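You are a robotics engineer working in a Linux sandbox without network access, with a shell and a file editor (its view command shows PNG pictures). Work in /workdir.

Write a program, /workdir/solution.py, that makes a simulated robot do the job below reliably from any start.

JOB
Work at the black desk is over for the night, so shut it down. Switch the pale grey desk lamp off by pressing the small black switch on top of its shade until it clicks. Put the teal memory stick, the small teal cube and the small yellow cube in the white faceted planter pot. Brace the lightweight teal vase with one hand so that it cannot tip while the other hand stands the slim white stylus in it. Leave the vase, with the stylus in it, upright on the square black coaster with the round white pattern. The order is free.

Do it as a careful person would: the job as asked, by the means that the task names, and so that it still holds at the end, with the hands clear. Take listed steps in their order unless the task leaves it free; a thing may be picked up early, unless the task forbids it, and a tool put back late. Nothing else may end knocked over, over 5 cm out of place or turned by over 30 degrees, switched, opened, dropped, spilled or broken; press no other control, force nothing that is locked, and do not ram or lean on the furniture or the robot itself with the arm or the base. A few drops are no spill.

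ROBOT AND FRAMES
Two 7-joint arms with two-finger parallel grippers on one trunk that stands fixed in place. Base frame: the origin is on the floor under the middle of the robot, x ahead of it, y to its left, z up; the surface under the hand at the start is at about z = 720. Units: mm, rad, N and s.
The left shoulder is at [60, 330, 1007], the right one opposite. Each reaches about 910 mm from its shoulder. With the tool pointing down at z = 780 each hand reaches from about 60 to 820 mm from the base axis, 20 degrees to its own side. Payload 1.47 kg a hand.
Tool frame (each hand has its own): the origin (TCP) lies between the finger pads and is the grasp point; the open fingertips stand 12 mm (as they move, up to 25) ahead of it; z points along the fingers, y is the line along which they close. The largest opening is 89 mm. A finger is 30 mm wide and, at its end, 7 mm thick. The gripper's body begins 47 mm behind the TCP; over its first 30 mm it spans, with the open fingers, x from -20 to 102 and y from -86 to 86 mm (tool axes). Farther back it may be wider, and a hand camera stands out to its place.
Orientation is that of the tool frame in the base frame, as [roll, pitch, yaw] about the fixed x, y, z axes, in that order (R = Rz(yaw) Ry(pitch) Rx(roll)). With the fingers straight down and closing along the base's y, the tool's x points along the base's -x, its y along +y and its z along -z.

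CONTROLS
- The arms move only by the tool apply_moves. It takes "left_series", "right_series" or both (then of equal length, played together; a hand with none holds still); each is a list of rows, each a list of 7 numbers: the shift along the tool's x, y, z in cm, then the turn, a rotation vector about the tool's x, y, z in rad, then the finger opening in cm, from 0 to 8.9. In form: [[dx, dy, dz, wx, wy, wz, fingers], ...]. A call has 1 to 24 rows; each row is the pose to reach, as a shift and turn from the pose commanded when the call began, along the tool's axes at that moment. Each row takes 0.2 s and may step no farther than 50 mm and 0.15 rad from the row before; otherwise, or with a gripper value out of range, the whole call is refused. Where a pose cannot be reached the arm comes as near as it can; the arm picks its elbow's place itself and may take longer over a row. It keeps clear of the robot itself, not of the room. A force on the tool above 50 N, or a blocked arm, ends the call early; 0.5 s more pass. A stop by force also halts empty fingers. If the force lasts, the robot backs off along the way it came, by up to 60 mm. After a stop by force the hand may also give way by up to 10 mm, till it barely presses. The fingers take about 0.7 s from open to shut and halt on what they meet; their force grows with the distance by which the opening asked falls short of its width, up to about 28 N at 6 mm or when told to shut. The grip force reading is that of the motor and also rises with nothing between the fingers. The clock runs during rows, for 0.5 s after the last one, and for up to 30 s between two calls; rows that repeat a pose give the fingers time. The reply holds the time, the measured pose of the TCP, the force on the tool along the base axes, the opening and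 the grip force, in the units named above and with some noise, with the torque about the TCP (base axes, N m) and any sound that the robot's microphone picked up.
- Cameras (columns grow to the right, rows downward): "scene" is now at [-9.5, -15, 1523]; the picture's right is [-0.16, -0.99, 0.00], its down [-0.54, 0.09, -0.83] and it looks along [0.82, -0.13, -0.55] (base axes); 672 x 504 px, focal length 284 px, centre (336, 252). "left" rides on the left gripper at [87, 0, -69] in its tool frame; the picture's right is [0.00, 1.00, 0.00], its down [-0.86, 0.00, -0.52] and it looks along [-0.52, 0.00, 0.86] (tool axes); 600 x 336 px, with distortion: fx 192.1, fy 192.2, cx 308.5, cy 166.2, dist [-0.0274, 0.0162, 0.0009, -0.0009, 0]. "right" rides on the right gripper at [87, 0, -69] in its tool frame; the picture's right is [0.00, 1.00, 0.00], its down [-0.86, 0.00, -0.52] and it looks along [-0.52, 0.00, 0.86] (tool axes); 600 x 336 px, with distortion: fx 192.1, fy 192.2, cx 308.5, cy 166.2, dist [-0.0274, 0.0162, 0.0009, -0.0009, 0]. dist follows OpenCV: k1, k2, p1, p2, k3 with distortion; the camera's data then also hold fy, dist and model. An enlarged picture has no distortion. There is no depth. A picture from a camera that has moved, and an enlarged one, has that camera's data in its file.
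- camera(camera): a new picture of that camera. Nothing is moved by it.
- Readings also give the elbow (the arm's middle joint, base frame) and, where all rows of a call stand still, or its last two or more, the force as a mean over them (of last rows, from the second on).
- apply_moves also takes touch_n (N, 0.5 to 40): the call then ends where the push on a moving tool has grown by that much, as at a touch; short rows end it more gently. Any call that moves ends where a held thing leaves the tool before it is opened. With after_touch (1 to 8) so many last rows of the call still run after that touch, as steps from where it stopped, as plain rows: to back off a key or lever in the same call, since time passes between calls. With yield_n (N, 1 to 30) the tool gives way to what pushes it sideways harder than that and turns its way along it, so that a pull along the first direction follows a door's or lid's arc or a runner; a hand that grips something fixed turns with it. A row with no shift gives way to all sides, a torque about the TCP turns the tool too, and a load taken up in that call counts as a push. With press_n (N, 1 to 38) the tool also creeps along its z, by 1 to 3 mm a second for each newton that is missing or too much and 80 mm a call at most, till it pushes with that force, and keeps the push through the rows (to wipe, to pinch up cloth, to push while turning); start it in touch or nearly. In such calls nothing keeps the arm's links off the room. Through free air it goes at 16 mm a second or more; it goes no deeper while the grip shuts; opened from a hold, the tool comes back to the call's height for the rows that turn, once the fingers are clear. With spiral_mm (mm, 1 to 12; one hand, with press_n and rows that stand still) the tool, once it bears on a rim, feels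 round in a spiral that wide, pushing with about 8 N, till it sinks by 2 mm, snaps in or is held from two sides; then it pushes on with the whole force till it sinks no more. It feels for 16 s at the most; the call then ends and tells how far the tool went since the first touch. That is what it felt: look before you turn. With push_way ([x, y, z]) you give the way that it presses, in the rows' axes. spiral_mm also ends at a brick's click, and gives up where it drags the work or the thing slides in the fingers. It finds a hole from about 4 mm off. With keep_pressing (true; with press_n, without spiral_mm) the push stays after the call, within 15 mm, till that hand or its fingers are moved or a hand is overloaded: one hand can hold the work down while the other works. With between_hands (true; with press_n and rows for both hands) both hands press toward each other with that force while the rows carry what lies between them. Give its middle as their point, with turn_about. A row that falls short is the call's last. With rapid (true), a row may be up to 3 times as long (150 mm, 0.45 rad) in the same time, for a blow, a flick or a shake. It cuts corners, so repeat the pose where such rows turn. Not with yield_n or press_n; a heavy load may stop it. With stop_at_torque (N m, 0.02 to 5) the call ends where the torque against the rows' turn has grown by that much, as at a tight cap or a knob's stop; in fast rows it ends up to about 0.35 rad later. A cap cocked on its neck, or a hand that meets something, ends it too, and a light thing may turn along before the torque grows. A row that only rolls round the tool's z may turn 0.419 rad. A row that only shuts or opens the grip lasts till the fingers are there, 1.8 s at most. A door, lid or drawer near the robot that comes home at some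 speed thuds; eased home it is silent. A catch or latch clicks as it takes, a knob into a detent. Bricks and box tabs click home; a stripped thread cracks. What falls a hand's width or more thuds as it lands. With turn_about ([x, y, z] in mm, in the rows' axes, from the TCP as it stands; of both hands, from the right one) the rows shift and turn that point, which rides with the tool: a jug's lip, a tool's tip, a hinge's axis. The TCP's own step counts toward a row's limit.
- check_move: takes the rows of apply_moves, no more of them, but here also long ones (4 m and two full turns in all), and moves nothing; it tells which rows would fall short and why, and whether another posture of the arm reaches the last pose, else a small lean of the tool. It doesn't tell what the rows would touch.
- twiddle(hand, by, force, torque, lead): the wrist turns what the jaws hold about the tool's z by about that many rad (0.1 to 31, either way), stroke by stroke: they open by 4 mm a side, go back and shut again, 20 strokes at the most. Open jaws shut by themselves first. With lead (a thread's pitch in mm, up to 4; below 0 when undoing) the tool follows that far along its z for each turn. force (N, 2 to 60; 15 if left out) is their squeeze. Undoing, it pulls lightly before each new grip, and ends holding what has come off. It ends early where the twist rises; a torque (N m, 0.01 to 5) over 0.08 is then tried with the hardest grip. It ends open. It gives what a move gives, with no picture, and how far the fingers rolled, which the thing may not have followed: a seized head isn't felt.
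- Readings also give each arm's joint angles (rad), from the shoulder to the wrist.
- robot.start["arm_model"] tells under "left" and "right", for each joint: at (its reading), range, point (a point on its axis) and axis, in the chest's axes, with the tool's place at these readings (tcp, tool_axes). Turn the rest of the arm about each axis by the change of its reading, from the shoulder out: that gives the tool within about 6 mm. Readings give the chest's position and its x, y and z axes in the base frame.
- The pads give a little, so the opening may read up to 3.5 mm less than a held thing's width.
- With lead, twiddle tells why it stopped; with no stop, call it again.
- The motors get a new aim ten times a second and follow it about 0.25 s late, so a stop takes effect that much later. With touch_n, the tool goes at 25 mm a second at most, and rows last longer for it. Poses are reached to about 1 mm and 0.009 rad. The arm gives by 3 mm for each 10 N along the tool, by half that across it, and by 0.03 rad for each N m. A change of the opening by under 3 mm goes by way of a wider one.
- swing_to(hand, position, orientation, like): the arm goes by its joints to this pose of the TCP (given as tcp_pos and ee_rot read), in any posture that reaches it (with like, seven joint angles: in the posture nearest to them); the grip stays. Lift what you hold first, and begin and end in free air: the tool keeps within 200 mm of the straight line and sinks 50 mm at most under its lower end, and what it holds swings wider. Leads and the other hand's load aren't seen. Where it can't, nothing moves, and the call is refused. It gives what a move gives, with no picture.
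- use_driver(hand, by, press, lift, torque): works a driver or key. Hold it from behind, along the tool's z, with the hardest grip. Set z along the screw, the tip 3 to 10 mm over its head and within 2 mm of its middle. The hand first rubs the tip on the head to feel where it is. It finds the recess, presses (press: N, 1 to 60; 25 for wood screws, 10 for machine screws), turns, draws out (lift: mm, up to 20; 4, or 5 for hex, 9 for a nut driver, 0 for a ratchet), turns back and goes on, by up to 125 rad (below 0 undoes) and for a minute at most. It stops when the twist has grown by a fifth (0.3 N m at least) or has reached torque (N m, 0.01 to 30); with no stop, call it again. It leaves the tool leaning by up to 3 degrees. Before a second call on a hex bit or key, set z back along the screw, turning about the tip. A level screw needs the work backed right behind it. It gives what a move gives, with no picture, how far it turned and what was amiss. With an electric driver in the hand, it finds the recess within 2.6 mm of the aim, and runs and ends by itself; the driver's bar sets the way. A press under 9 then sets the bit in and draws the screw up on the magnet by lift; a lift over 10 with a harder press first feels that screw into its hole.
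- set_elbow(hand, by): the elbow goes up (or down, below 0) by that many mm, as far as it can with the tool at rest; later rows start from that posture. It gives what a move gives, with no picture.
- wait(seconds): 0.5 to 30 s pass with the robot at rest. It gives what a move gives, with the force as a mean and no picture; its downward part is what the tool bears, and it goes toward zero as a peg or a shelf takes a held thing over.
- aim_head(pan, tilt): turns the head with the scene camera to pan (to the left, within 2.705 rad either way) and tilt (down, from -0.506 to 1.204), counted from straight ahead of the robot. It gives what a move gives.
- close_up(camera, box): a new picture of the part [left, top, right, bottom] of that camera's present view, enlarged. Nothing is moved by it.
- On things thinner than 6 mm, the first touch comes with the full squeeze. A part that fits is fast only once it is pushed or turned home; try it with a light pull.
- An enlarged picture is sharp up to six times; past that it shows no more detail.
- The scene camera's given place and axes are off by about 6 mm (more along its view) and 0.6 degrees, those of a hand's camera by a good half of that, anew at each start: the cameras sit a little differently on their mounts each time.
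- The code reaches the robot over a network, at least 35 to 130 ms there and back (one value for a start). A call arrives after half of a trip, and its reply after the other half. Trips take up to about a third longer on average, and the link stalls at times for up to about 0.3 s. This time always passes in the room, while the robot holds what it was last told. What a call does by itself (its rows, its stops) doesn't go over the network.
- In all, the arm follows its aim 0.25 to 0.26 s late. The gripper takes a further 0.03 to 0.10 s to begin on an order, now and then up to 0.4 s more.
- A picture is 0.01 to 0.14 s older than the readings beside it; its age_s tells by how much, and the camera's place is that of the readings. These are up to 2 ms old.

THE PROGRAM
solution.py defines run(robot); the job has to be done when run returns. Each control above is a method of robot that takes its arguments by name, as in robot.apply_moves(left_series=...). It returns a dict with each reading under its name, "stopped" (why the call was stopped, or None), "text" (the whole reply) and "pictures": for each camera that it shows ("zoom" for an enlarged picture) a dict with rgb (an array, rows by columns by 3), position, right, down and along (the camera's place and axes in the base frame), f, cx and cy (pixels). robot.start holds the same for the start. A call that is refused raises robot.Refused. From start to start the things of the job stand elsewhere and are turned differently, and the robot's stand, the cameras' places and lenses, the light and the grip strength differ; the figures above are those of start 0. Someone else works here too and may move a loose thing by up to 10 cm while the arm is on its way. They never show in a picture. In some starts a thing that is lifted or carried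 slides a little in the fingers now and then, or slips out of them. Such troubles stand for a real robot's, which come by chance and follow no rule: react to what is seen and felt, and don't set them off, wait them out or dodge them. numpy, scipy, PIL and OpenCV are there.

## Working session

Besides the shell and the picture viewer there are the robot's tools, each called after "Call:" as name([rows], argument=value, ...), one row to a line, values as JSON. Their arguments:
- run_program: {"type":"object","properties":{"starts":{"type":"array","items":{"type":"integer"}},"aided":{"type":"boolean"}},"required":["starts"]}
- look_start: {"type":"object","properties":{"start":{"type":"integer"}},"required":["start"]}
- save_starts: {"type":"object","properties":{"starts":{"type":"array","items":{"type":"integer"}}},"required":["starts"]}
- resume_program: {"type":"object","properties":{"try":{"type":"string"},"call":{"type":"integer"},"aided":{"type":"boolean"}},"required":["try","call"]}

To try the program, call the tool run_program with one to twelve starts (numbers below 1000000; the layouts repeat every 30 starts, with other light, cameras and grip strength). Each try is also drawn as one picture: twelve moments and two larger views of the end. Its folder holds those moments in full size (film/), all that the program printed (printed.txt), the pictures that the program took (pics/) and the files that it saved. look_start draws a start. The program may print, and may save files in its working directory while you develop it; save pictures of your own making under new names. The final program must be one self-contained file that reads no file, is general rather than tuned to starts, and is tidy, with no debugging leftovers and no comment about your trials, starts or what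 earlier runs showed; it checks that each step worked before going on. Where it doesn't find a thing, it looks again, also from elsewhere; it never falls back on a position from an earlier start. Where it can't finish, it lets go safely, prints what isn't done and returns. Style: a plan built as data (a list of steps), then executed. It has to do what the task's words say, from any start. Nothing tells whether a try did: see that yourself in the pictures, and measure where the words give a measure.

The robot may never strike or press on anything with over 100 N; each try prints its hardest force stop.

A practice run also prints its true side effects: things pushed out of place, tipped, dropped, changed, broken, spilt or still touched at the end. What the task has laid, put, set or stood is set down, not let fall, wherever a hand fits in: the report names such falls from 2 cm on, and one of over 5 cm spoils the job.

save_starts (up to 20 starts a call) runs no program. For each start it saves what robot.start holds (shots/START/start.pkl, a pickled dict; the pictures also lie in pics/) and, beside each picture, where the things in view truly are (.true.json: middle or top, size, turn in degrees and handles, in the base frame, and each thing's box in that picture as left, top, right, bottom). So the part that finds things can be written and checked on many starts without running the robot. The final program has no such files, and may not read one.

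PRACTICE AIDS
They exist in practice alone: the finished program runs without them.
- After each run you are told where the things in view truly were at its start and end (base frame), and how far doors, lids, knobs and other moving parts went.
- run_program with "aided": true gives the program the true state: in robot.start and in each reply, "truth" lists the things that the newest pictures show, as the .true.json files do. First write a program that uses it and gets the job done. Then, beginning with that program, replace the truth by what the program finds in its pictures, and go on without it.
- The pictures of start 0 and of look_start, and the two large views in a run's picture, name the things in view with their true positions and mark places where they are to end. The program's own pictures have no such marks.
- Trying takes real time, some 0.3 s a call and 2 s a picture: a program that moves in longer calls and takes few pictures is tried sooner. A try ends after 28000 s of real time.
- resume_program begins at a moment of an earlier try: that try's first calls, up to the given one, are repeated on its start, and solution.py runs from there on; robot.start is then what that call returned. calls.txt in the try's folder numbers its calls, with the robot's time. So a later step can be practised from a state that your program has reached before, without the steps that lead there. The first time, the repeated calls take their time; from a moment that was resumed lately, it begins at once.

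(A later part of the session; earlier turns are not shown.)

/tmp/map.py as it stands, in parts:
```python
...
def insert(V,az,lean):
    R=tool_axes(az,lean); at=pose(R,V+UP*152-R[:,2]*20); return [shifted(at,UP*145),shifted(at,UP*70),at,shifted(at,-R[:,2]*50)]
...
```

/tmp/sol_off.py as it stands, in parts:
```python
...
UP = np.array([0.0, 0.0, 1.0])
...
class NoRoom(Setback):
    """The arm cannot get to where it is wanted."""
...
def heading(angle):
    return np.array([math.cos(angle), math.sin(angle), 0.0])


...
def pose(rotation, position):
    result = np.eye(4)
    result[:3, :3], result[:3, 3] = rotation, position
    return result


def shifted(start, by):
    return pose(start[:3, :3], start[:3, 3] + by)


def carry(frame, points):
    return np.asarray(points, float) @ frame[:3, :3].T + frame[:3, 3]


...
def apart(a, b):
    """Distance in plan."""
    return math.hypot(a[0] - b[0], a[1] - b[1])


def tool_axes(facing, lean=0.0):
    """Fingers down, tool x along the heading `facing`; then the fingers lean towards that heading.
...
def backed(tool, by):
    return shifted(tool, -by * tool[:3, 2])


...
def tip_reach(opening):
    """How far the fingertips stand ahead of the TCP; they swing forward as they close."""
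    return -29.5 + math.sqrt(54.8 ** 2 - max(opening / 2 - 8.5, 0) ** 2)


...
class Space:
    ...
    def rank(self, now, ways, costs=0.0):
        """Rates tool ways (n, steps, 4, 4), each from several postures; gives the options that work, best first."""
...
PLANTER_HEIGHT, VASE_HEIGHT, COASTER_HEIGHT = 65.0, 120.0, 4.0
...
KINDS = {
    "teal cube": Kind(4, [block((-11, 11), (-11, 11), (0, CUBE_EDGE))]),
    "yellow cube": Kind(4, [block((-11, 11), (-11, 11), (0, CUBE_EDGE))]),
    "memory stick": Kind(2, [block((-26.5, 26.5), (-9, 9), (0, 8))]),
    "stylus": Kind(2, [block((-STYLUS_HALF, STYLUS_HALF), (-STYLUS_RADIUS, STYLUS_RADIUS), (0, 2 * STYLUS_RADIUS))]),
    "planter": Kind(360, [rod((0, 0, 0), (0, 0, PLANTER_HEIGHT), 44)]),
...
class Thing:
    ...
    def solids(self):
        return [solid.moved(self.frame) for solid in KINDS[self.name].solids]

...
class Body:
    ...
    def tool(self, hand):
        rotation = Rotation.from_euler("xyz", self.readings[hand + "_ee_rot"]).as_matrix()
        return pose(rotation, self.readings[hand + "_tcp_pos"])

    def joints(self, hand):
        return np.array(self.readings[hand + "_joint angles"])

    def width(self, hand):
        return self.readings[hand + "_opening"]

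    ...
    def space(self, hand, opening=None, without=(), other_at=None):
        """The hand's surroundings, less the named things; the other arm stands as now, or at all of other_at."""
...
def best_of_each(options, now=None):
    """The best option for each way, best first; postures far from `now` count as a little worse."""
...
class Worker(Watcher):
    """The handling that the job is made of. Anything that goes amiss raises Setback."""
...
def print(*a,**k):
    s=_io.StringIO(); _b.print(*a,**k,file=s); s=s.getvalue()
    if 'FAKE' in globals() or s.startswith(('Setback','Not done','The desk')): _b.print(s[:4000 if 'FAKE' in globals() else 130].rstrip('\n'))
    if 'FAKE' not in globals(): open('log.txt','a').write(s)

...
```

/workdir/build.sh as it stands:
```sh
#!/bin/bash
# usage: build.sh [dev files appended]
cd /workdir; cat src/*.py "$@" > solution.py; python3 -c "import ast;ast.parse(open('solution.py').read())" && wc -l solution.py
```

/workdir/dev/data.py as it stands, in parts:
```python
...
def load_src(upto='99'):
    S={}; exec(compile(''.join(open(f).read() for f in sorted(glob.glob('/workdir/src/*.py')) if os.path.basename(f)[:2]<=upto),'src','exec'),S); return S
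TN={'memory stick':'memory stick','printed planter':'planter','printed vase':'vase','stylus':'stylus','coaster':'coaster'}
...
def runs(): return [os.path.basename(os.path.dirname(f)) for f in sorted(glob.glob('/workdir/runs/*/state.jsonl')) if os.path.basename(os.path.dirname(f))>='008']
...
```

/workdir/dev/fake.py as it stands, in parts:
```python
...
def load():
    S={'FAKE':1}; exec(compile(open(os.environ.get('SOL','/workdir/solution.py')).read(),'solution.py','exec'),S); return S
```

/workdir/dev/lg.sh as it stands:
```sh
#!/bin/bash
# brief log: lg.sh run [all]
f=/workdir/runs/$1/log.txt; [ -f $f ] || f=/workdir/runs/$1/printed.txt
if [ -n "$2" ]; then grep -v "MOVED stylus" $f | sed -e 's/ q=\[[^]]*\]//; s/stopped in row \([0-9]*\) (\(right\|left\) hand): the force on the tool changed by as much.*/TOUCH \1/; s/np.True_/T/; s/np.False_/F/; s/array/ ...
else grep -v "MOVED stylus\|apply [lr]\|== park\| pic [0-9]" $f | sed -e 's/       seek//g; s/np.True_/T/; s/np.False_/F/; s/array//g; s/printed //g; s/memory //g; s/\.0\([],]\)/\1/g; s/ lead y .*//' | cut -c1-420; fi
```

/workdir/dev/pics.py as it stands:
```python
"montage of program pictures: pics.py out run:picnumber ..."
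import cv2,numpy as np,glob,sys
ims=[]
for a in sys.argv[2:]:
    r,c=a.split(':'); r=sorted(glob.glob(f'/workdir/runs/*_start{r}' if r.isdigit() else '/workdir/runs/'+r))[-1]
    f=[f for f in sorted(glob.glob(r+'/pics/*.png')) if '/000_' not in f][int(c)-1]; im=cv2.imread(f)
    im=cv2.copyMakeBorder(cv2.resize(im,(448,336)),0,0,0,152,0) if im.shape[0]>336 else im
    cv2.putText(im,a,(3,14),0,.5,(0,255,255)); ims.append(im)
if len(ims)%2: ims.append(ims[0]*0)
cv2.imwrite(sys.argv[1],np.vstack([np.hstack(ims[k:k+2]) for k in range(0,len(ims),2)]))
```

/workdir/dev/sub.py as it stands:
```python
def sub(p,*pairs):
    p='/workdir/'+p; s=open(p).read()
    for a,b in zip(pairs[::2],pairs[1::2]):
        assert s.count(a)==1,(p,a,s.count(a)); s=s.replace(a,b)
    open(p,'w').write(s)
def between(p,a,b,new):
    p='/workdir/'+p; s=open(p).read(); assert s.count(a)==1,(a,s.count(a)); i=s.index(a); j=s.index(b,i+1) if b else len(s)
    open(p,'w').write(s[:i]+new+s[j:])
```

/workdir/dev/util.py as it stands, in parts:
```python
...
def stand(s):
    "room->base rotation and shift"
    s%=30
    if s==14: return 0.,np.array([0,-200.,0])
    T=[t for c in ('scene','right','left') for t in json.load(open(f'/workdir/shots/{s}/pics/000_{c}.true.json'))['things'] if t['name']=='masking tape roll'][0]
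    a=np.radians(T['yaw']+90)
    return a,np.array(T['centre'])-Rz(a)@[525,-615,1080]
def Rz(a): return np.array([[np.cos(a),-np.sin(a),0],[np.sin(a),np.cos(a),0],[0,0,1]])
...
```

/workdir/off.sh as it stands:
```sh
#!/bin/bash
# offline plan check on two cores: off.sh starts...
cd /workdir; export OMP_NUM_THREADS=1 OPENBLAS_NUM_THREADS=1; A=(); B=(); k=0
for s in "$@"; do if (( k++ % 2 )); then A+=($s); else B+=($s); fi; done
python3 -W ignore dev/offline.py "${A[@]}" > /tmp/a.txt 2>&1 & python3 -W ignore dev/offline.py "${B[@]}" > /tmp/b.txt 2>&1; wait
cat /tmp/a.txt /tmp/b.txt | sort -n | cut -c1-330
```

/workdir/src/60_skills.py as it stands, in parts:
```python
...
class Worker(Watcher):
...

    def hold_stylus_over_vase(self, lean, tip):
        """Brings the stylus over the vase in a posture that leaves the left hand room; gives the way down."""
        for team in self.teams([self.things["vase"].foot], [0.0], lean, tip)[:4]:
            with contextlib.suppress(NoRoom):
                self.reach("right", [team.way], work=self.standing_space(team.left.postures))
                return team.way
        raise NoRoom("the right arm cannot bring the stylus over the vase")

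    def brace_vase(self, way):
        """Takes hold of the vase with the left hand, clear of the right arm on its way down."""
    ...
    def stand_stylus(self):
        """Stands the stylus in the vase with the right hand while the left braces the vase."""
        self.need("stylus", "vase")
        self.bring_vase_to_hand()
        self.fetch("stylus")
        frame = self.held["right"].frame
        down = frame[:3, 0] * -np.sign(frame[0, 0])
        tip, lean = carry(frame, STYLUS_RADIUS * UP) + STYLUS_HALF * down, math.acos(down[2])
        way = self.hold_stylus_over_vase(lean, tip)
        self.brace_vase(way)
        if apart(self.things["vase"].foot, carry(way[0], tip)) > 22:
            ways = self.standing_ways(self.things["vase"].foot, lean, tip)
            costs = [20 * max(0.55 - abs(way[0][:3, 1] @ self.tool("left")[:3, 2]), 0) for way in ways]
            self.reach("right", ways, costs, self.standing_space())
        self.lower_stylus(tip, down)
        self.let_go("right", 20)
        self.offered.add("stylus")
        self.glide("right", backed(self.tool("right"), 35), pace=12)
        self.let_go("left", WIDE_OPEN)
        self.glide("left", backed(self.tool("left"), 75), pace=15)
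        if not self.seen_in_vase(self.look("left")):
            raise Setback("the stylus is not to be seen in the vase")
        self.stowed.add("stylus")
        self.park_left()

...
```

Call:
resume_program(try="017_start128", call=63, aided=true)

```text
start 128: the program ran to its end; ended at 167 s after 22 calls; force stops 0; side effects: stylus is still touched; picture: runs/018_start128/film.png
truly, at the start (base frame, mm): memory stick middle [408.0, -46.0, 724.0], turned -123.0 degrees; printed planter middle [619.0, -120.0, 752.0], turned 96.0 degrees; test cube middle [380.0, -141.0, 731.0], turned -35.0 degrees; test cube middle [456.0, -210.0, 731.0], turned 135.0 degrees; printed vase middle [316.0, -245.0, 780.0], turned 87.0 degrees; stylus middle [302.0, -14.0, 724.0], turned 85.0 degrees; coaster middle [640.0, -237.0, 722.0], turned 174.0 degrees; nozzle box middle [398.0, -525.0, 1074.0], turned -86.0 degrees; masking tape roll middle [525.0, -565.0, 1080.0], turned -90.0 degrees; laptop middle [653.0, 206.0, 949.0], turned -102.0 degrees
truly, at the end (base frame, mm): memory stick middle [618.0, -119.0, 772.0], turned 40.0 degrees; printed planter middle [618.0, -119.0, 752.0], turned 95.0 degrees; test cube middle [617.0, -117.0, 735.0], turned -48.0 degrees; test cube middle [617.0, -119.0, 757.0], turned 130.0 degrees; printed vase middle [316.0, -245.0, 780.0], turned 87.0 degrees; stylus middle [337.0, -357.0, 1157.0], turned 100.0 degrees; coaster middle [640.0, -237.0, 722.0], turned 174.0 degrees; nozzle box middle [398.0, -525.0, 1074.0], turned -86.0 degrees; masking tape roll middle [525.0, -565.0, 1080.0], turned -90.0 degrees; laptop middle [653.0, 206.0, 949.0], turned -102.0 degrees
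truly, parts that move: desk lamp head turns from -25 (shut) to 30 (open) degrees: 28 at the start, 28 to 28 on the way, 28 at the end; filament printer print head slides from 0 (shut) to 200 (open) mm: 0.2 at the start, 0.2 to 0.2 on the way, 0.2 at the end; desk lamp arm turns from -40 (shut) to 10 (open) degrees: -25 at the start, -25.1 to -25 on the way, -25.1 at the end; powered speaker volume dial turns from 0 (shut) to 210 (open) degrees: 0 at the start, 0 to 0 on the way, 0 at the end; desk up button slides from 0 (shut) to 2 (open) mm: -0 at the start, -0 to -0 on the way, -0 at the end; desk down button slides from 0 (shut) to 2 (open) mm: -0 at the start, -0 to -0 on the way, -0 at the end
```

```bash
cd /workdir; dev/lg.sh 018_start128 all 200; python3 dev/pics.py /tmp/o.png 128:4 128:5 128:6 128:7 128:8 128:10
```

```text
== park left
== park right
  [1] t=132.6 (0+5s) apply r11 [328.2, -331.3, 1045.5] F=[1.1, 0.5, -0.3] w=24.9  
  [2] close_up scene pic 1
       seek vase 0.98       seek planter 0.97       seek coaster 0.98       seek stylus 0.95       seek yellow cube 0.36       seek teal cube 0.32       seek memory stick 0.44    >> survey vase [316.0
   LEAD [('stylus', [302.0, -14.0, 724.0], 22)]
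== pick stylus  
  [3] t=145.9 (10+14s) apply r12 [307.4, 71.7, 826.7] F=[0.8, 0.0, 0.7] w=26.8  
  [4] camera right pic 2
       seek vase 0.47       seek planter 0.56       seek stylus 0.68    >> glance stylus [301.0, -12.0] 86 err [-1.1, 1.9] 1 lead y [1.0, -3.0, 5.0, 4.0, 7.0, 7.0, 4.0]
  [5] t=150.1 (3+5s) apply r5 [307.4, 54.3, 763.2] F=[-0.2, -0.3, -0.7] w=26.8  
  [6] t=152.2 (0+6s) apply r7 [305.9, 54.7, 747.7] F=[-1.3, -0.8, 1.2] w=26.8 TOUCH 7
  [7] t=153.1 (0+3s) apply r1 [305.8, 55.1, 748.7] F=[-0.1, 0.0, 0.1] w=26.8  
  [8] t=154.1 (0+5s) apply r1 [305.8, 55.1, 748.6] F=[0.08, -0.07, -0.06] w=8.6  
  [9] t=154.9 (0+8s) apply r1 [305.9, 54.0, 753.9] F=[0.5, -1.3, -0.3] w=8.6  
  [10] close_up scene pic 3
   LEAD [('stylus', [301.0, -15.0, 729.0], 23), ('audio lead', [359.0, -53.0, 470.0], None)]
  [11] t=157.0 (0+8s) apply r6 [303.7, 56.2, 808.9] F=[-0.5, -0.8, -0.5] w=8.6  
  [12] close_up scene pic 4
   LEAD [('stylus', [300.0, 3.0, 757.0], 33), ('audio lead', [348.0, -47.0, 464.0], None)]
  [13] t=158.6 (0+6s) apply r4 [303.0, 65.2, 837.8] F=[-0.4, 0.5, -0.5] w=8.6  
  [14] close_up scene pic 5
   LEAD [('stylus', [300.0, 27.0, 774.0], 44), ('audio lead', [345.0, -39.0, 459.0], None)]
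  [15] t=160.1 (0+5s) apply r3 [300.8, 84.9, 853.7] F=[0.0, 0.8, 0.6] w=8.6  
  [16] close_up scene pic 6
   LEAD [('stylus', [299.0, 56.0, 785.0], 52), ('audio lead', [335.0, -41.0, 456.0], None)]
  [17] t=161.5 (0+4s) apply r3 [300.5, 84.5, 881.9] F=[-0.4, -0.8, 0.1] w=8.6  
  [18] close_up scene pic 7
   LEAD [('stylus', [298.0, 57.0, 813.0], 52), ('audio lead', [340.0, -39.0, 456.0], None)]
  [19] camera right pic 8
== park right
  [20] t=166.9 (2+8s) apply r14 [332.3, -330.2, 1226.9] F=[0.1, 0.5, -0.7] w=8.6  
  [21] close_up scene pic 9
   LEAD [('stylus', [337.0, -357.0, 1157.0], 53)]
```

View /tmp/o.png

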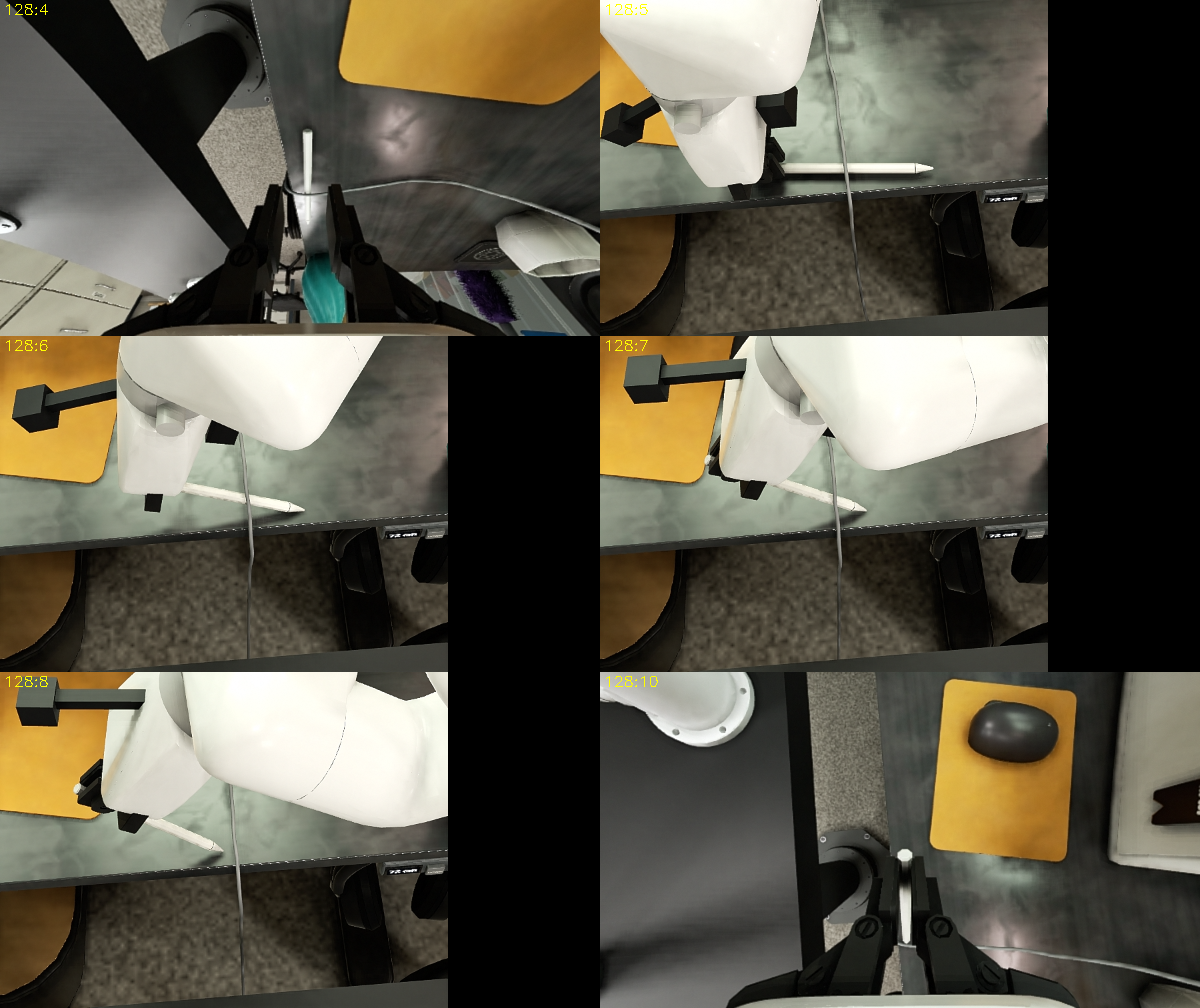

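```bash
cd /workdir; ./build.sh dev/p_log.py dev/p_cmp.py; SOL=/tmp/sol_off.py timeout 570 ./off.sh $(seq 0 17)
```

```text
2060 solution.py
```

```bash
cd /workdir; SOL=/tmp/sol_off.py timeout 570 ./off.sh $(seq 18 29); grep -h MOVED runs/*/log.txt | python3 -c "
import sys,re,math
for l in sys.stdin:
    a,b=[eval(x) for x in re.findall(r'\[[^\]]*\]',l)[:2]]
    if math.dist(a[:2],b[:2])>15 and abs(a[2]-b[2])<3 and a[2]<790: print(l.strip())
"
```

```text
18 ok sim 179 cpu 60 calls 111 swings 1 {'drag': 0.0, 'gap': 14.0, 'lead': 31.2, 'strain': 0.8} short 0 [] []
19 ok sim 233 cpu 116 calls 142 swings 1 {'drag': 13.8, 'gap': -4.3, 'lead': -10.3, 'strain': 0.1} short 0 ['[ 475. -185.  720.]', ''] ['Setback: the left arm finds no free way.']
20 ok sim 190 cpu 61 calls 122 swings 0 {'drag': 19.8, 'gap': 9.7, 'lead': -6.2, 'strain': 0.0} short 0 [''] []
21 ok sim 201 cpu 58 calls 123 swings 0 {'drag': 0.0, 'gap': 12.7, 'lead': 4.8, 'strain': 0.1} short 0 ['[ 405. -110.  720.]'] []
22 ok sim 172 cpu 51 calls 108 swings 0 {'drag': 0.0, 'gap': 15.3, 'lead': 6.0, 'strain': 0.8} short 0 [] []
23 ok sim 203 cpu 63 calls 124 swings 0 {'drag': 17.8, 'gap': 10.1, 'lead': -12.4, 'strain': 0.4} short 0 ['[ 390. -220.  720.]'] []
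24 ok sim 191 cpu 60 calls 123 swings 1 {'drag': 0.0, 'gap': 14.1, 'lead': 11.6, 'strain': 0.0} short 0 ['[ 405. -270.  720.]'] []
25 ok sim 170 cpu 56 calls 109 swings 0 {'drag': 0.0, 'gap': 15.8, 'lead': 8.8, 'strain': 0.2} short 0 [] []
26 ok sim 211 cpu 68 calls 126 swings 0 {'drag': 0.5, 'gap': 9.1, 'lead': 1.6, 'strain': 0.3} short 0 ['[ 285. -250.  720.]'] []
27 ok sim 202 cpu 63 calls 125 swings 0 {'drag': 0.0, 'gap': 13.8, 'lead': 10.2, 'strain': 0.1} short 0 ['[285. -45. 720.]'] []
28 ok sim 197 cpu 63 calls 123 swings 0 {'drag': 7.3, 'gap': 17.7, 'lead': 3.5, 'strain': 0.4} short 0 ['[ 390. -270.  720.]'] []
29 ok sim 198 cpu 50 calls 125 swings 0 {'drag': 12.4, 'gap': -18.2, 'lead': -10.8, 'strain': 0.4} short 0 ['[ 442. -442.  720.]'] []
MOVED memory stick [460.0, -19.0, 772.0] -> [467.0, -54.0, 773.0]
```

```bash
cd /workdir; pkill -f offline.py; grep -B6 -A3 TIGHT /tmp/off29.txt | cut -c1-200 | head -50; echo ....; grep -B12 -A5 "Setback" /tmp/off19.txt | cut -c1-200; (SOL=/tmp/sol_off.py ./off.sh $(seq 0 17) > /tmp/all.txt 2>&1 &)
```

```text
cubes ['teal cube', 'yellow cube']
desk [ 201.32233047 -406.19534675    0.        ]
== switch_lamp_off
   TIGHT right -18 [ 186. -710. 1230.] printer -18
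  [1] t=0.7 (0+0s) apply r1 [185.8, -710.2, 1229.5] F=[-0.8, -0.8, -0.1] w=40.0 q=[-0.9, -0.1, -0.3, 1.4, -0.0, 1.9, 1.9]  
   TIGHT right 3 [ 232. -689. 1255.] printer 3
  [2] t=5.0 (1+0s) apply r19 [579.2, -531.5, 1443.8] F=[-0.8, -0.8, -0.1] w=40.0 q=[-0.5, -0.1, 0.4, 1.5, -1.2, 1.0, 1.2]  
  [3] camera right pic 1
  [4] t=7.7 (1+0s) apply r11 [555.2, -623.7, 1437.8] F=[-0.8, -0.8, -0.1] w=40.0 q=[-0.5, -0.2, -0.1, 1.6, 1.0, 0.6, -1.0]  
....
  [76] t=119.2 (0+0s) apply r10 [423.9, -142.1, 831.7] F=[-0.3, 0.5, -0.2] w=89.0 q=[0.4, 0.3, 0.6, 2.4, -1.4, 1.4, 2.7]  
== pick stylus  
  [77] t=124.3 (2+0s) apply r23 [352.8, 16.1, 821.2] F=[-0.3, 0.5, -0.2] w=27.0 q=[0.2, 0.4, 0.8, 2.1, -0.5, 1.0, -0.5]  
  [78] camera right pic 15
  [79] t=125.6 (0+0s) apply r4 [356.0, 4.2, 763.5] F=[-0.3, 0.5, -0.2] w=27.0 q=[0.2, 0.5, 0.7, 2.2, -0.7, 0.8, -0.4]  
  [80] t=127.7 (0+0s) apply r8 [356.9, 1.0, 745.9] F=[-0.3, 0.5, -0.2] w=27.0 q=[0.2, 0.5, 0.7, 2.2, -0.7, 0.8, -0.4]  
  [81] t=128.4 (0+0s) apply r1 [356.9, 1.0, 745.9] F=[-0.3, 0.5, -0.2] w=8 q=[0.2, 0.5, 0.7, 2.2, -0.7, 0.8, -0.4]  
  [82] t=129.7 (0+0s) apply r4 [356.9, 1.0, 782.9] F=[-0.3, 0.5, -0.2] w=8 q=[0.2, 0.4, 0.8, 2.2, -0.6, 0.9, -0.5]  
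  [83] t=135.0 (2+0s) apply r24 [463.2, -152.3, 1014.7] F=[-0.3, 0.5, -0.2] w=8 q=[0.6, 0.4, 0.3, 1.7, -1.0, 2.0, 2.2]  
  [84] t=135.9 (0+0s) apply r2 [471.3, -164.0, 1017.3] F=[-0.3, 0.5, -0.2] w=8 q=[0.7, 0.5, 0.3, 1.7, -1.0, 2.1, 2.4]  
== brace_vase 
  [85] t=136.6 (0+0s) apply l1 [327.4, 330.5, 1229.3] F=[0.1, -0.1, 0.1] w=40.0 q=[1.5, -0.9, -0.6, 1.7, -0.5, 2.2, -2.3]  
Setback: the left arm finds no free way.
== recover
== put_aside
  [86] t=137.3 (22+0s) apply r1 [471.3, -164.0, 1015.0] F=[-0.3, 0.5, -0.2] w=8 q=[0.7, 0.5, 0.3, 1.7, -1.0, 2.1, 2.4]  
  [87] t=142.6 (3+0s) apply r24 [424.6, 49.2, 880.1] F=[-0.3, 0.5, -0.2] w=8 q=[0.3, 0.6, 0.8, 1.7, -0.9, 1.4, -0.2]  
  [88] t=144.9 (0+0s) apply r9 [377.7, 117.7, 790.9] F=[-0.3, 0.5, -0.2] w=8 q=[0.2, 0.8, 1.0, 1.9, -1.0, 1.0, -1.1]  
```

```bash
cd /workdir; cat > /tmp/mv.py <<'E'
import sys; sys.path.insert(0,'/workdir/dev')
from data import *
import math
for run in runs():
    s=int(run.split('start')[1])%30; T=[]
    for c in ('scene','right','left'): T+=json.load(open(f'/workdir/shots/{s}/pics/000_{c}.true.json'))['things']
    seen=set()
    for l in open(f'/workdir/runs/{run}/state.jsonl'):
        n=json.loads(l)
        for t in n.get('truth',[]):
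            c=[x for x in T if x['name']==t['name']]
            if not c or t['name'] in seen: continue
            d=min(math.dist(x['centre'],t['centre']) for x in c)
            job=t['name'] in TN or t['name']=='test cube'
            if d>8 and (not job or n['time']<50 or t['name'] in ('coaster','printed planter')): print(run,n['time'],t['name'],round(d),t['centre']); seen.add(t['name'])
E
python3 /tmp/mv.py
```

```text
008_start0 39.9 test cube 123 [623.0, -110.0, 820.0]
010_start31 43.6 test cube 223 [470.0, -67.0, 822.0]
010_start31 258.0 laptop 245 [450.0, 288.0, 776.0]
010_start31 258.0 laptop lid 313 [561.0, 213.0, 856.0]
010_start47 38.9 test cube 158 [409.0, -19.0, 823.0]
010_start47 245.9 printed planter 14 [442.0, -22.0, 752.0]
010_start59 40.5 test cube 121 [502.0, -391.0, 822.0]
010_start59 236.0 printed planter 16 [512.0, -379.0, 752.0]
013_start62 26.1 stylus 12 [392.0, -10.0, 724.0]
013_start83 66.3 printed planter 10 [492.0, 7.0, 752.0]
014_start109 198.4 printed planter 15 [467.0, -33.0, 761.0]
```

```bash
cd /workdir; cat > /tmp/e2.py <<'E'
import sys; sys.path.insert(0,'/workdir/dev')
from sub import *
P='src/60_skills.py'
sub(P,'''    def hold_stylus_over_vase(self, lean, tip):
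        """Brings the stylus over the vase in a posture that leaves the left hand room; gives the way down."""
''','''    def meet_at_vase(self, lean, tip):
        """Brings the stylus over the vase in a posture that leaves the left hand room, and braces the vase with that."""
''','''                return team.way
        raise NoRoom("the right arm cannot bring the stylus over the vase")''','''                return self.brace_vase(team.way)
        raise NoRoom("the hands cannot both get to the vase")''',
'''        way = self.hold_stylus_over_vase(lean, tip)
        self.brace_vase(way)
        if apart(self.things["vase"].foot, carry(way[0], tip)) > 22:''','''        self.meet_at_vase(lean, tip)
        if apart(self.things["vase"].foot, carry(self.tool("right"), tip)) > 22:''')
E
python3 /tmp/e2.py; ./build.sh dev/p_log.py dev/p_cmp.py; sleep 500; cat /tmp/a.txt /tmp/b.txt | sort -n
```

```text
2059 solution.py
0 ok sim 192 cpu 54 calls 123 swings 0 {'drag': 0.0, 'gap': 13.2, 'lead': 0.7, 'strain': 0.0} short 0 ['[ 510. -110.  720.]'] []
1 ok sim 221 cpu 55 calls 137 swings 0 {'drag': 7.3, 'gap': 13.0, 'lead': -2.3, 'strain': 0.3} short 0 ['', '[ 390. -270.  720.]'] []
2 ok sim 177 cpu 47 calls 109 swings 0 {'drag': 0.0, 'gap': 15.3, 'lead': 13.3, 'strain': 0.4} short 0 [] []
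3 ok sim 187 cpu 59 calls 122 swings 0 {'drag': 0.0, 'gap': 11.9, 'lead': 4.7, 'strain': 0.6} short 0 ['[ 440. -145.  720.]'] []
4 ok sim 189 cpu 51 calls 121 swings 0 {'drag': 45.2, 'gap': 3.8, 'lead': -22.7, 'strain': 0.7} short 0 ['[ 475. -185.  720.]'] ['Setback: the right hand has no room to take the yellow cube.']
5 ok sim 197 cpu 54 calls 123 swings 0 {'drag': 0.0, 'gap': 15.8, 'lead': 8.5, 'strain': 0.1} short 0 ['[ 370. -145.  720.]'] []
6 ok sim 197 cpu 50 calls 124 swings 0 {'drag': 3.8, 'gap': 18.1, 'lead': -11.6, 'strain': 0.1} short 0 ['[475. -10. 720.]'] []
7 ok sim 181 cpu 56 calls 112 swings 0 {'drag': 7.5, 'gap': 11.1, 'lead': 2.6, 'strain': 0.2} short 0 [] []
8 ok sim 189 cpu 75 calls 124 swings 3 {'drag': 0.0, 'gap': 15.6, 'lead': 26.5, 'strain': 0.4} short 0 ['[370. -95. 720.]'] []
9 ok sim 201 cpu 66 calls 125 swings 0 {'drag': 0.0, 'gap': 15.4, 'lead': 16.8, 'strain': 0.2} short 0 ['[320. -95. 720.]'] []
10 ok sim 226 cpu 74 calls 150 swings 0 {'drag': 0.0, 'gap': -4.3, 'lead': 21.9, 'strain': 0.1} short 0 ['', '', '[335. -60. 720.]'] ['Setback: the hands have no room to work together at the vase.', 'Setback: the right arm cannot bring the stylus over the vase.']
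11 ok sim 198 cpu 62 calls 123 swings 0 {'drag': 0.0, 'gap': 10.9, 'lead': 3.9, 'strain': 0.5} short 0 ['[ 440. -145.  720.]'] []
12 ok sim 196 cpu 55 calls 123 swings 0 {'drag': 0.0, 'gap': 13.1, 'lead': 6.3, 'strain': 0.0} short 0 ['[370. -45. 720.]'] []
13 ok sim 232 cpu 74 calls 149 swings 0 {'drag': 0.0, 'gap': -4.3, 'lead': 2.0, 'strain': 0.3} short 0 ['', '', '[355. -10. 720.]'] ['Setback: the right arm has no room for it.', 'Setback: the hands have no room to work together at the vase.']
14 ok sim 174 cpu 55 calls 110 swings 0 {'drag': 0.0, 'gap': 13.0, 'lead': 5.6, 'strain': 0.1} short 0 [] []
15 ok sim 191 cpu 69 calls 122 swings 0 {'drag': 0.0, 'gap': 18.9, 'lead': 11.9, 'strain': 0.2} short 0 ['[ 405. -270.  720.]'] []
16 ok sim 202 cpu 76 calls 124 swings 0 {'drag': 0.0, 'gap': 12.0, 'lead': 5.6, 'strain': 0.4} short 0 ['[370. -95. 720.]'] []
17 ok sim 180 cpu 66 calls 118 swings 0 {'drag': 12.7, 'gap': 2.0, 'lead': -10.5, 'strain': 0.8} short 0 [''] []
```

```bash
cd /workdir; cat > /tmp/dbg.py <<'E'

_t0=Worker.teams
def _teams(self,feet,costs,lean,tip):
    try: r=_t0(self,feet,costs,lean,tip)
    except NoRoom: print('   TEAMS none',len(feet),round(lean,2),tip.round()); raise
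    seen={}
    for t in r: seen.setdefault(tuple(t.foot[:2].round().tolist()),[]).append(round(float(t.cost),1))
    print('   TEAMS',len(feet),round(lean,2),tip.round(),'here',np.round(feet[0]),list(seen.items())[:5], 'left',round(r[0].left.cost,1)); return r
Worker.teams=_teams
E
./build.sh dev/p_log.py dev/p_truth.py /tmp/dbg.py && cp solution.py /tmp/sol_off.py; ./build.sh dev/p_log.py dev/p_cmp.py; SOL=/tmp/sol_off.py ./off.sh 10 13; grep -h "TEAMS\|Setback\|== pick sty\|== carry" /tmp/off10.txt /tmp/off13.txt | cut -c1-420
```

```text
2096 solution.py
2059 solution.py
10 ok sim 226 cpu 93 calls 150 swings 0 {'drag': 0.0, 'gap': -4.3, 'lead': 21.9, 'strain': 0.1} short 0 ['', '', '[335. -60. 720.]'] ['Setback: the hands have no room to work together at the vase.', 'Setback: the hands cannot both get to the vase.']
13 ok sim 232 cpu 96 calls 149 swings 0 {'drag': 0.0, 'gap': -4.3, 'lead': 2.0, 'strain': 0.3} short 0 ['', '', '[355. -10. 720.]'] ['Setback: the right arm has no room for it.', 'Setback: the hands have no room to work together at the vase.']
   TEAMS 18 1.36 [-141.    0.   55.] here [ 567. -289.  720.] [((567.0, -289.0), [7.4]), ((335.0, 45.0), [10.3, 11.0, 11.4, 12.5, 12.6, 13.5]), ((440.0, 45.0), [10.9, 12.1, 13.0, 13.8, 15.2, 15.2, 18.7]), ((370.0, 45.0), [11.1, 13.5, 14.7, 15.9, 19.7]), ((335.0, -165.0), [11.5, 11.8, 19.2])] left 0.6
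== pick stylus  
   TEAMS none 1 1.36 [-142.    0.   52.]
Setback: the hands have no room to work together at the vase.
   TEAMS 11 1.36 [-141.    0.   55.] here [ 567. -289.  720.] [((567.0, -289.0), [7.6, 16.9]), ((335.0, -60.0), [7.7, 9.4, 9.5, 10.8, 11.3, 11.3, 11.3, 12.5, 17.4]), ((335.0, -235.0), [8.5, 10.5, 11.9, 13.1, 13.4, 14.1]), ((335.0, 45.0), [10.3, 11.1, 11.5, 12.5, 13.2, 13.8, 13.8]), ((370.0, 45.0), [11.0, 11.6, 13.9, 14.9, 17.2, 19.9])] left 0.6
== pick stylus  
   TEAMS 1 1.36 [-142.   -0.   52.] here [ 567. -289.  720.] [((567.0, -289.0), [16.8])] left 3.9
Setback: the hands cannot both get to the vase.
   TEAMS 11 1.36 [-141.    0.   55.] here [ 567. -289.  720.] [((335.0, -60.0), [7.3, 8.7, 9.4, 9.6, 9.7, 9.9, 10.5, 13.7, 20.1]), ((567.0, -289.0), [7.4, 16.6]), ((335.0, -235.0), [9.7, 11.1, 15.5, 15.9, 17.8]), ((335.0, 45.0), [10.3, 11.1, 11.5, 12.9, 13.5]), ((545.0, -270.0), [10.5])] left 0.4
== carry_vase [335. -60. 720.]
== pick stylus  
   TEAMS 1 1.36 [-142.    0.   52.] here [335. -60. 720.] [((335.0, -60.0), [1.0, 1.1, 1.3, 1.7, 2.2, 3.5, 4.0, 4.5, 4.6, 4.9, 7.4])] left 0.4
== carry_vase [ 640. -160.  724.]
Setback: the right arm has no room for it.
   TEAMS 24 1.36 [-141.    0.   55.] here [ 532. -245.  720.] [((532.0, -245.0), [7.5, 12.5]), ((390.0, -10.0), [9.5, 9.8, 10.2, 10.2, 10.9, 18.9]), ((285.0, 95.0), [10.4, 11.1, 12.8, 14.3]), ((495.0, -185.0), [10.7, 18.0]), ((320.0, -45.0), [11.1, 14.1, 15.3, 15.5, 18.5])] left 0.5
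== pick stylus  
   TEAMS none 1 1.36 [-142.    0.   52.]
Setback: the hands have no room to work together at the vase.
   TEAMS 17 1.36 [-141.    0.   55.] here [ 532. -245.  720.] [((355.0, -10.0), [7.1, 8.8, 8.8, 8.8, 10.2, 13.0, 13.8, 14.1]), ((320.0, -185.0), [7.2, 8.8, 11.8]), ((532.0, -245.0), [7.5]), ((390.0, -10.0), [8.6, 9.1, 9.4, 9.6, 16.4]), ((355.0, -220.0), [8.7, 14.2])] left 0.6
== carry_vase [355. -10. 720.]
== pick stylus  
   TEAMS 1 1.36 [-142.   -0.   52.] here [355. -10. 720.] [((355.0, -10.0), [1.2, 1.8, 2.1, 2.5, 2.9, 3.3, 4.1, 6.1, 6.2])] left 0.6
== carry_vase [523. -51. 724.]
```

```bash
cd /workdir; grep -B8 -A6 "Setback: the right arm has no" /tmp/off13.txt | cut -c1-180
```

```text
== stow memory stick
== pick memory stick  
  [48] t=76.5 (3+0s) apply r16 [379.8, 86.2, 819.4] F=[0.5, 0.1, -0.2] w=36.0 q=[0.9, 0.4, 0.1, 1.9, -0.5, 0.9, 2.1]  
  [49] camera right pic 11
  [50] t=77.8 (0+0s) apply r4 [394.1, 71.9, 763.9] F=[0.5, 0.1, -0.2] w=24.0 q=[0.9, 0.5, 0.1, 1.9, -0.6, 0.8, 2.2]  
  [51] t=79.9 (0+0s) apply r8 [397.9, 68.1, 746.9] F=[0.5, 0.1, -0.2] w=24.0 q=[0.9, 0.6, 0.1, 1.9, -0.6, 0.8, 2.2]  
  [52] t=80.6 (0+0s) apply r1 [397.9, 68.1, 746.9] F=[0.5, 0.1, -0.2] w=17 q=[0.9, 0.6, 0.1, 1.9, -0.6, 0.8, 2.2]  
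  [53] t=82.5 (0+0s) apply r7 [392.3, 89.5, 795.1] F=[0.5, 0.1, -0.2] w=17 q=[0.7, 0.5, 0.3, 2.0, -0.3, 0.8, 1.9]  
Setback: the right arm has no room for it.
== recover
== put_aside
  [54] t=84.4 (4+0s) apply r7 [269.3, -45.0, 791.9] F=[0.5, 0.1, -0.2] w=17 q=[0.8, -0.1, 0.2, 2.8, -0.8, 0.4, 1.8]  
  [55] t=85.3 (0+0s) apply r2 [269.3, -45.0, 771.9] F=[0.5, 0.1, -0.2] w=17 q=[0.7, 0.0, 0.2, 2.7, -1.0, 0.3, 1.9]  
  [56] t=88.2 (0+0s) apply r12 [269.3, -45.0, 743.9] F=[0.5, 0.1, -0.2] w=17 q=[0.7, 0.1, 0.2, 2.7, -1.2, 0.3, 2.1]  
  [57] t=88.9 (0+0s) apply r1 [269.3, -45.0, 743.9] F=[0.5, 0.1, -0.2] w=29.0 q=[0.7, 0.1, 0.2, 2.7, -1.2, 0.3, 2.1]  
```

```bash
cd /workdir; cat > /tmp/dbg.py <<'E'

_p0=Worker.planter_ways
def _pw(self,planter):
    ways,costs=_p0(self,planter); sp=self.space("right", self.width("right") + 8, without=["planter"])
    o=sp.rank(self.joints('right'),np.array(ways),costs)
    print('   PW',self.held['right'].frame.round(2).tolist(),len(o),[(round(x.cost,1),divmod(int(x.index),7)) for x in best_of_each(o)[:8]],carry(np.linalg.inv(self.desk_frame),planter.foot).round(),{n:carry(np.linalg.inv(self.desk_frame),t.foot).round()[:2].tolist() for n,t in self.things.items()}); return ways,costs
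Worker.planter_ways=_pw
E
./build.sh dev/p_log.py dev/p_truth.py /tmp/dbg.py && cp solution.py /tmp/sol_off.py; ./build.sh dev/p_log.py dev/p_cmp.py; SOL=/tmp/sol_off.py ./off.sh 13 43; grep -h "PW\|Setback\|== pick" /tmp/off13.txt /tmp/off43.txt | cut -c1-520
```

```text
2094 solution.py
2059 solution.py
13 ok sim 229 cpu 81 calls 140 swings 0 {'drag': 0.0, 'gap': 5.7, 'lead': 2.0, 'strain': 0.1} short 0 ['', '[390. -10. 720.]'] ['Setback: the right arm has no room for it.']
43 ok sim 206 cpu 94 calls 134 swings 0 {'drag': 0.6, 'gap': -4.3, 'lead': -7.7, 'strain': 0.3} short 0 ['', '[355. -10. 720.]'] ['Setback: the right hand did not arrive: the held thing left the tool.', 'Setback: the hands have no room to work together at the vase.', 'move vase [ 532. -245.] [ 590. -208.]']
== pick teal cube  
   PW [[0.0, 1.0, -0.0, 0.0], [1.0, -0.0, -0.0, 0.0], [-0.0, -0.0, -1.0, 35.24], [0.0, 0.0, 0.0, 1.0]] 3 [(np.float64(8.3), (0, 5))] [445. 295. 720.] {'yellow cube': [110.0, 280.0], 'memory stick': [179.0, 352.0], 'stylus': [132.0, 84.0], 'planter': [445.0, 295.0], 'vase': [302.0, 50.0], 'coaster': [293.0, 244.0]}
== pick yellow cube  
   PW [[1.0, 0.0, 0.0, -0.0], [0.0, -1.0, 0.0, 0.0], [0.0, -0.0, -1.0, 35.24], [0.0, 0.0, 0.0, 1.0]] 2 [(np.float64(8.3), (0, 5))] [445. 295. 720.] {'memory stick': [179.0, 352.0], 'stylus': [132.0, 84.0], 'planter': [445.0, 295.0], 'vase': [302.0, 50.0], 'coaster': [293.0, 244.0]}
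== pick memory stick  
   PW [[-0.94, 0.0, 0.34, 5.51], [0.0, 1.0, -0.0, 0.0], [-0.34, -0.0, -0.94, 30.63], [0.0, 0.0, 0.0, 1.0]] 0 [] [445. 295. 720.] {'stylus': [132.0, 84.0], 'planter': [445.0, 295.0], 'vase': [302.0, 50.0], 'coaster': [293.0, 244.0]}
Setback: the right arm has no room for it.
== pick memory stick  
   PW [[-1.0, -0.0, -0.0, 0.0], [-0.0, 1.0, -0.0, 0.0], [0.0, -0.0, -1.0, 23.3], [0.0, 0.0, 0.0, 1.0]] 3 [(np.float64(8.3), (0, 5))] [445. 295. 720.] {'stylus': [132.0, 84.0], 'planter': [445.0, 295.0], 'vase': [302.0, 50.0], 'coaster': [293.0, 244.0]}
== pick stylus  
== pick teal cube  
   PW [[-1.0, -0.0, -0.0, -0.0], [-0.0, 1.0, 0.0, 0.0], [0.0, 0.0, -1.0, 35.24], [0.0, 0.0, 0.0, 1.0]] 3 [(np.float64(8.3), (0, 5))] [445. 295. 720.] {'yellow cube': [110.0, 280.0], 'memory stick': [179.0, 352.0], 'stylus': [132.0, 84.0], 'planter': [445.0, 295.0], 'vase': [302.0, 50.0], 'coaster': [293.0, 244.0]}
Setback: the right hand did not arrive: the held thing left the tool.
== pick yellow cube  
   PW [[1.0, 0.0, 0.0, -0.0], [-0.0, -1.0, -0.0, 0.0], [0.0, 0.0, -1.0, 35.24], [0.0, 0.0, 0.0, 1.0]] 3 [(np.float64(8.3), (0, 5))] [445. 295. 720.] {'memory stick': [179.0, 352.0], 'stylus': [132.0, 84.0], 'planter': [445.0, 295.0], 'vase': [302.0, 50.0], 'coaster': [293.0, 244.0]}
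== pick memory stick  
   PW [[0.94, 0.0, -0.34, -5.51], [0.0, -1.0, -0.0, 0.0], [-0.34, 0.0, -0.94, 30.63], [0.0, 0.0, 0.0, 1.0]] 2 [(np.float64(7.1), (0, 5))] [445. 295. 720.] {'stylus': [132.0, 84.0], 'planter': [445.0, 295.0], 'vase': [302.0, 50.0], 'coaster': [293.0, 244.0]}
== pick stylus  
Setback: the hands have no room to work together at the vase.
== pick stylus  
```

```bash
cd /workdir; cat > /tmp/dbg.py <<'E'

_p0=Worker.planter_ways
def _pw(self,planter):
    sp=self.space("right", self.width("right") + 8, without=["planter"]); hold=self.held['right']; middle = carry(hold.frame, KINDS[hold.name].solids[0].middle)
    print(carry(np.linalg.inv(self.desk_frame),planter.foot).round())
    F=np.radians(np.arange(-180,180,10)); print('     '+''.join('%4d'%round(math.degrees(f)) for f in F))
    for lean in np.radians([-38,-30,-22,-14,-7,0,7,14,22,30,38]):
        ways=[]
        for facing in F:
            axes, depth = tool_axes(facing, lean), 45 - 30 * abs(lean)
            inside = pose(axes, planter.foot + UP * (PLANTER_HEIGHT - 6) - axes @ (middle[0], 0, tip_reach(20)))
            over = backed(inside, 28 + 25 * abs(lean))
            ways.append([shifted(over, 14 * UP - 30 * heading(facing)), over, backed(inside, 6 - depth)])
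        o={int(x.index):x.cost for x in best_of_each(sp.rank(self.joints('right'),np.array(ways)))}
        print('%4d '%round(math.degrees(lean))+''.join('%4.1f'%min(o[k],9.9) if k in o else '   .' for k in range(len(F))))
    raise SystemExit
Worker.planter_ways=_pw
E
./build.sh dev/p_log.py dev/p_truth.py /tmp/dbg.py && cp solution.py /tmp/sol_off.py; ./build.sh dev/p_log.py dev/p_cmp.py; SOL=/tmp/sol_off.py python3 -W ignore dev/offline.py 13 -v | tail -14; python3 - <<'E'
import sys; sys.path.insert(0,'/workdir/dev')
from data import *
S=load_src()
for s in range(30):
    a,t=stand(s); desk=np.eye(4); desk[:3,:3]=Rz(a); desk[:3,3]=t+Rz(a)@[280,-395,0]; inv=np.linalg.inv(desk)
    T={x['name']:x for c in ('scene','right','left') for x in json.load(open(f'/workdir/shots/{s}/pics/000_{c}.true.json'))['things']}
    print(s,[ (n[-7:],S['carry'](inv,T[n]['centre'])[:2].round().astype(int).tolist()) for n in ('printed planter','printed vase','coaster','stylus') if n in T], desk[:2,3].round(), round(np.degrees(a)))
E
```

```text
2104 solution.py
2059 solution.py
  [23] t=32.9 (0+0s) apply r4 [249.0, -50.0, 790.2] F=[0.5, 0.1, -0.2] w=21 q=[1.1, -0.1, -0.2, 2.7, -0.0, 0.5, -1.0]  
[445. 295. 720.]
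     -180-170-160-150-140-130-120-110-100 -90 -80 -70 -60 -50 -40 -30 -20 -10   0  10  20  30  40  50  60  70  80  90 100 110 120 130 140 150 160 170
 -38  3.1 1.4 4.2   .   .   .   .   .   .   .   .   .   .   .   .   .   .   .   .   .   .   .   .   .   .   .   .   .   .   .   .   .   .   .   .   .
 -30  2.7 3.1   .   .   .   .   .   .   .   .   .   .   .   .   .   .   .   .   .   .   .   .   .   .   .   .   .   .   .   .   .   .   .   .   .   .
 -22  5.3   .   .   .   .   .   .   .   .   .   .   .   .   .   .   .   .   .   .   .   .   .   .   .   .   .   .   .   .   .   .   .   .   .   .   .
 -14    .   .   .   .   .   .   .   .   .   .   .   .   .   .   .   .   .   .   .   .   .   .   .   .   .   .   .   .   .   .   .   .   .   .   .   .
  -7    .   .   .   .   .   .   .   .   .   .   .   .   .   .   .   .   .   .   .   .   .   .   .   .   .   .   .   .   .   .   .   .   .   .   .   .
   0    .   .   .   .   .   .   .   .   .   .   .   .   .   .   .   .   .   .   .   .   .   .   .   .   .   .   .   .   .   .   .   .   .   .   .   .
   7    .   .   .   .   .   .   .   .   .   .   .   .   .   .   .   .   .   .   .   .   .   .   .   .   .   .   .   .   .   .   .   .   .   .   .   .
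  14    .   .   .   .   .   .   .   .   .   .   .   .   .   .   .   .   .   .   .   .   .   .   .   .   .   .   .   .   .   .   .   .   .   .   .   .
  22    .   .   .   .   .   .   .   .   .   .   .   .   .   .   .   .   .   .   .   .   .   .   .   .   .   .   .   .   .   .   .   .   .   .   .   .
  30    .   .   .   .   .   .   .   .   .   .   .   .   .   .   .   .   .   . 4.5 4.2   .   .   .   .   .   .   .   .   .   .   .   .   .   .   .   .
  38    .   .   .   .   .   .   .   .   .   .   .   .   .   .   .   .   .   . 3.6 1.5 4.2   .   .   .   .   .   .   .   .   .   .   .   .   .   .   .
0 [('planter', [374, 297]), ('ed vase', [271, 80]), ('coaster', [360, 185]), ('stylus', [127, 165])] [ 280. -395.] 0
1 [('planter', [263, 258]), ('ed vase', [175, 136]), ('coaster', [360, 185]), ('stylus', [66, 301])] [ 230. -345.] 0
2 [('planter', [306, 296]), ('ed vase', [110, 39]), ('coaster', [360, 185]), ('stylus', [174, 335])] [ 230. -345.] 0
3 [('planter', [416, 293]), ('ed vase', [217, 70]), ('coaster', [344, 171]), ('stylus', [41, 175])] [ 280. -395.] 0
4 [('planter', [283, 255]), ('ed vase', [187, 78]), ('coaster', [392, 298]), ('stylus', [132, 230])] [ 280. -295.] 0
5 [('planter', [277, 295]), ('ed vase', [177, 112]), ('coaster', [360, 185]), ('stylus', [222, 184])] [ 280. -395.] 0
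6 [('planter', [241, 189]), ('ed vase', [230, 67]), ('coaster', [360, 185]), ('stylus', [58, 72])] [ 280. -295.] 0
7 [('planter', [209, 146]), ('ed vase', [112, 51]), ('coaster', [354, 262]), ('stylus', [170, 327])] [ 280. -295.] 0
8 [('planter', [339, 225]), ('ed vase', [36, 100]), ('coaster', [360, 108]), ('stylus', [22, 331])] [ 280. -345.] 0
9 [('planter', [223, 271]), ('ed vase', [207, 115]), ('coaster', [364, 131]), ('stylus', [58, 121])] [ 230. -345.] 0
10 [('planter', [195, 284]), ('ed vase', [287, 56]), ('coaster', [360, 185]), ('stylus', [114, 240])] [ 280. -345.] 0
11 [('planter', [296, 302]), ('ed vase', [256, 76]), ('coaster', [360, 185]), ('stylus', [46, 136])] [ 280. -395.] 0
12 [('planter', [279, 287]), ('ed vase', [216, 125]), ('coaster', [360, 185]), ('stylus', [99, 36])] [ 280. -295.] 0
13 [('planter', [445, 295]), ('ed vase', [302, 50]), ('coaster', [293, 244]), ('stylus', [132, 84])] [ 230. -295.] 0
14 [('planter', [298, 294]), ('ed vase', [191, 152]), ('coaster', [360, 185]), ('stylus', [64, 105])] [ 280. -595.] 0
15 [('planter', [248, 270]), ('ed vase', [191, 57]), ('coaster', [331, 102]), ('stylus', [68, 153])] [ 280. -345.] 0
16 [('planter', [281, 297]), ('ed vase', [341, 71]), ('coaster', [360, 185]), ('stylus', [136, 50])] [ 280. -345.] 0
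17 [('planter', [157, 286]), ('ed vase', [202, 119]), ('coaster', [418, 303]), ('stylus', [59, 206])] [ 280. -295.] 0
18 [('planter', [101, 250]), ('ed vase', [280, 67]), ('coaster', [323, 209]), ('stylus', [137, 74])] [ 230. -345.] 0
19 [('planter', [185, 274]), ('ed vase', [236, 121]), ('coaster', [363, 230]), ('stylus', [94, 232])] [ 280. -295.] 0
20 [('planter', [175, 276]), ('ed vase', [247, 36]), ('coaster', [306, 230]), ('stylus', [85, 189])] [ 230. -345.] 0
21 [('planter', [240, 245]), ('ed vase', [186, 117]), ('coaster', [358, 239]), ('stylus', [65, 225])] [ 280. -395.] 0
22 [('planter', [355, 299]), ('ed vase', [176, 129]), ('coaster', [360, 185]), ('stylus', [100, 311])] [ 230. -445.] 0
23 [('planter', [267, 311]), ('ed vase', [235, 61]), ('coaster', [352, 61]), ('stylus', [93, 152])] [ 230. -295.] 0
24 [('planter', [225, 221]), ('ed vase', [205, 84]), ('coaster', [360, 185]), ('stylus', [43, 244])] [ 280. -345.] 0
25 [('planter', [243, 170]), ('ed vase', [111, 56]), ('coaster', [357, 138]), ('stylus', [70, 225])] [ 230. -345.] 0
26 [('planter', [349, 51]), ('ed vase', [230, 95]), ('coaster', [249, 222]), ('stylus', [93, 25])] [ 230. -395.] 0
27 [('planter', [186, 261]), ('ed vase', [230, 95]), ('coaster', [339, 87]), ('stylus', [93, 119])] [ 230. -295.] 0
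28 [('planter', [230, 194]), ('ed vase', [342, 81]), ('coaster', [360, 185]), ('stylus', [46, 200])] [ 230. -345.] 0
29 [('planter', [193, 253]), ('ed vase', [142, 93]), ('coaster', [345, 290]), ('stylus', [80, 168])] [ 201. -406.] -45
```

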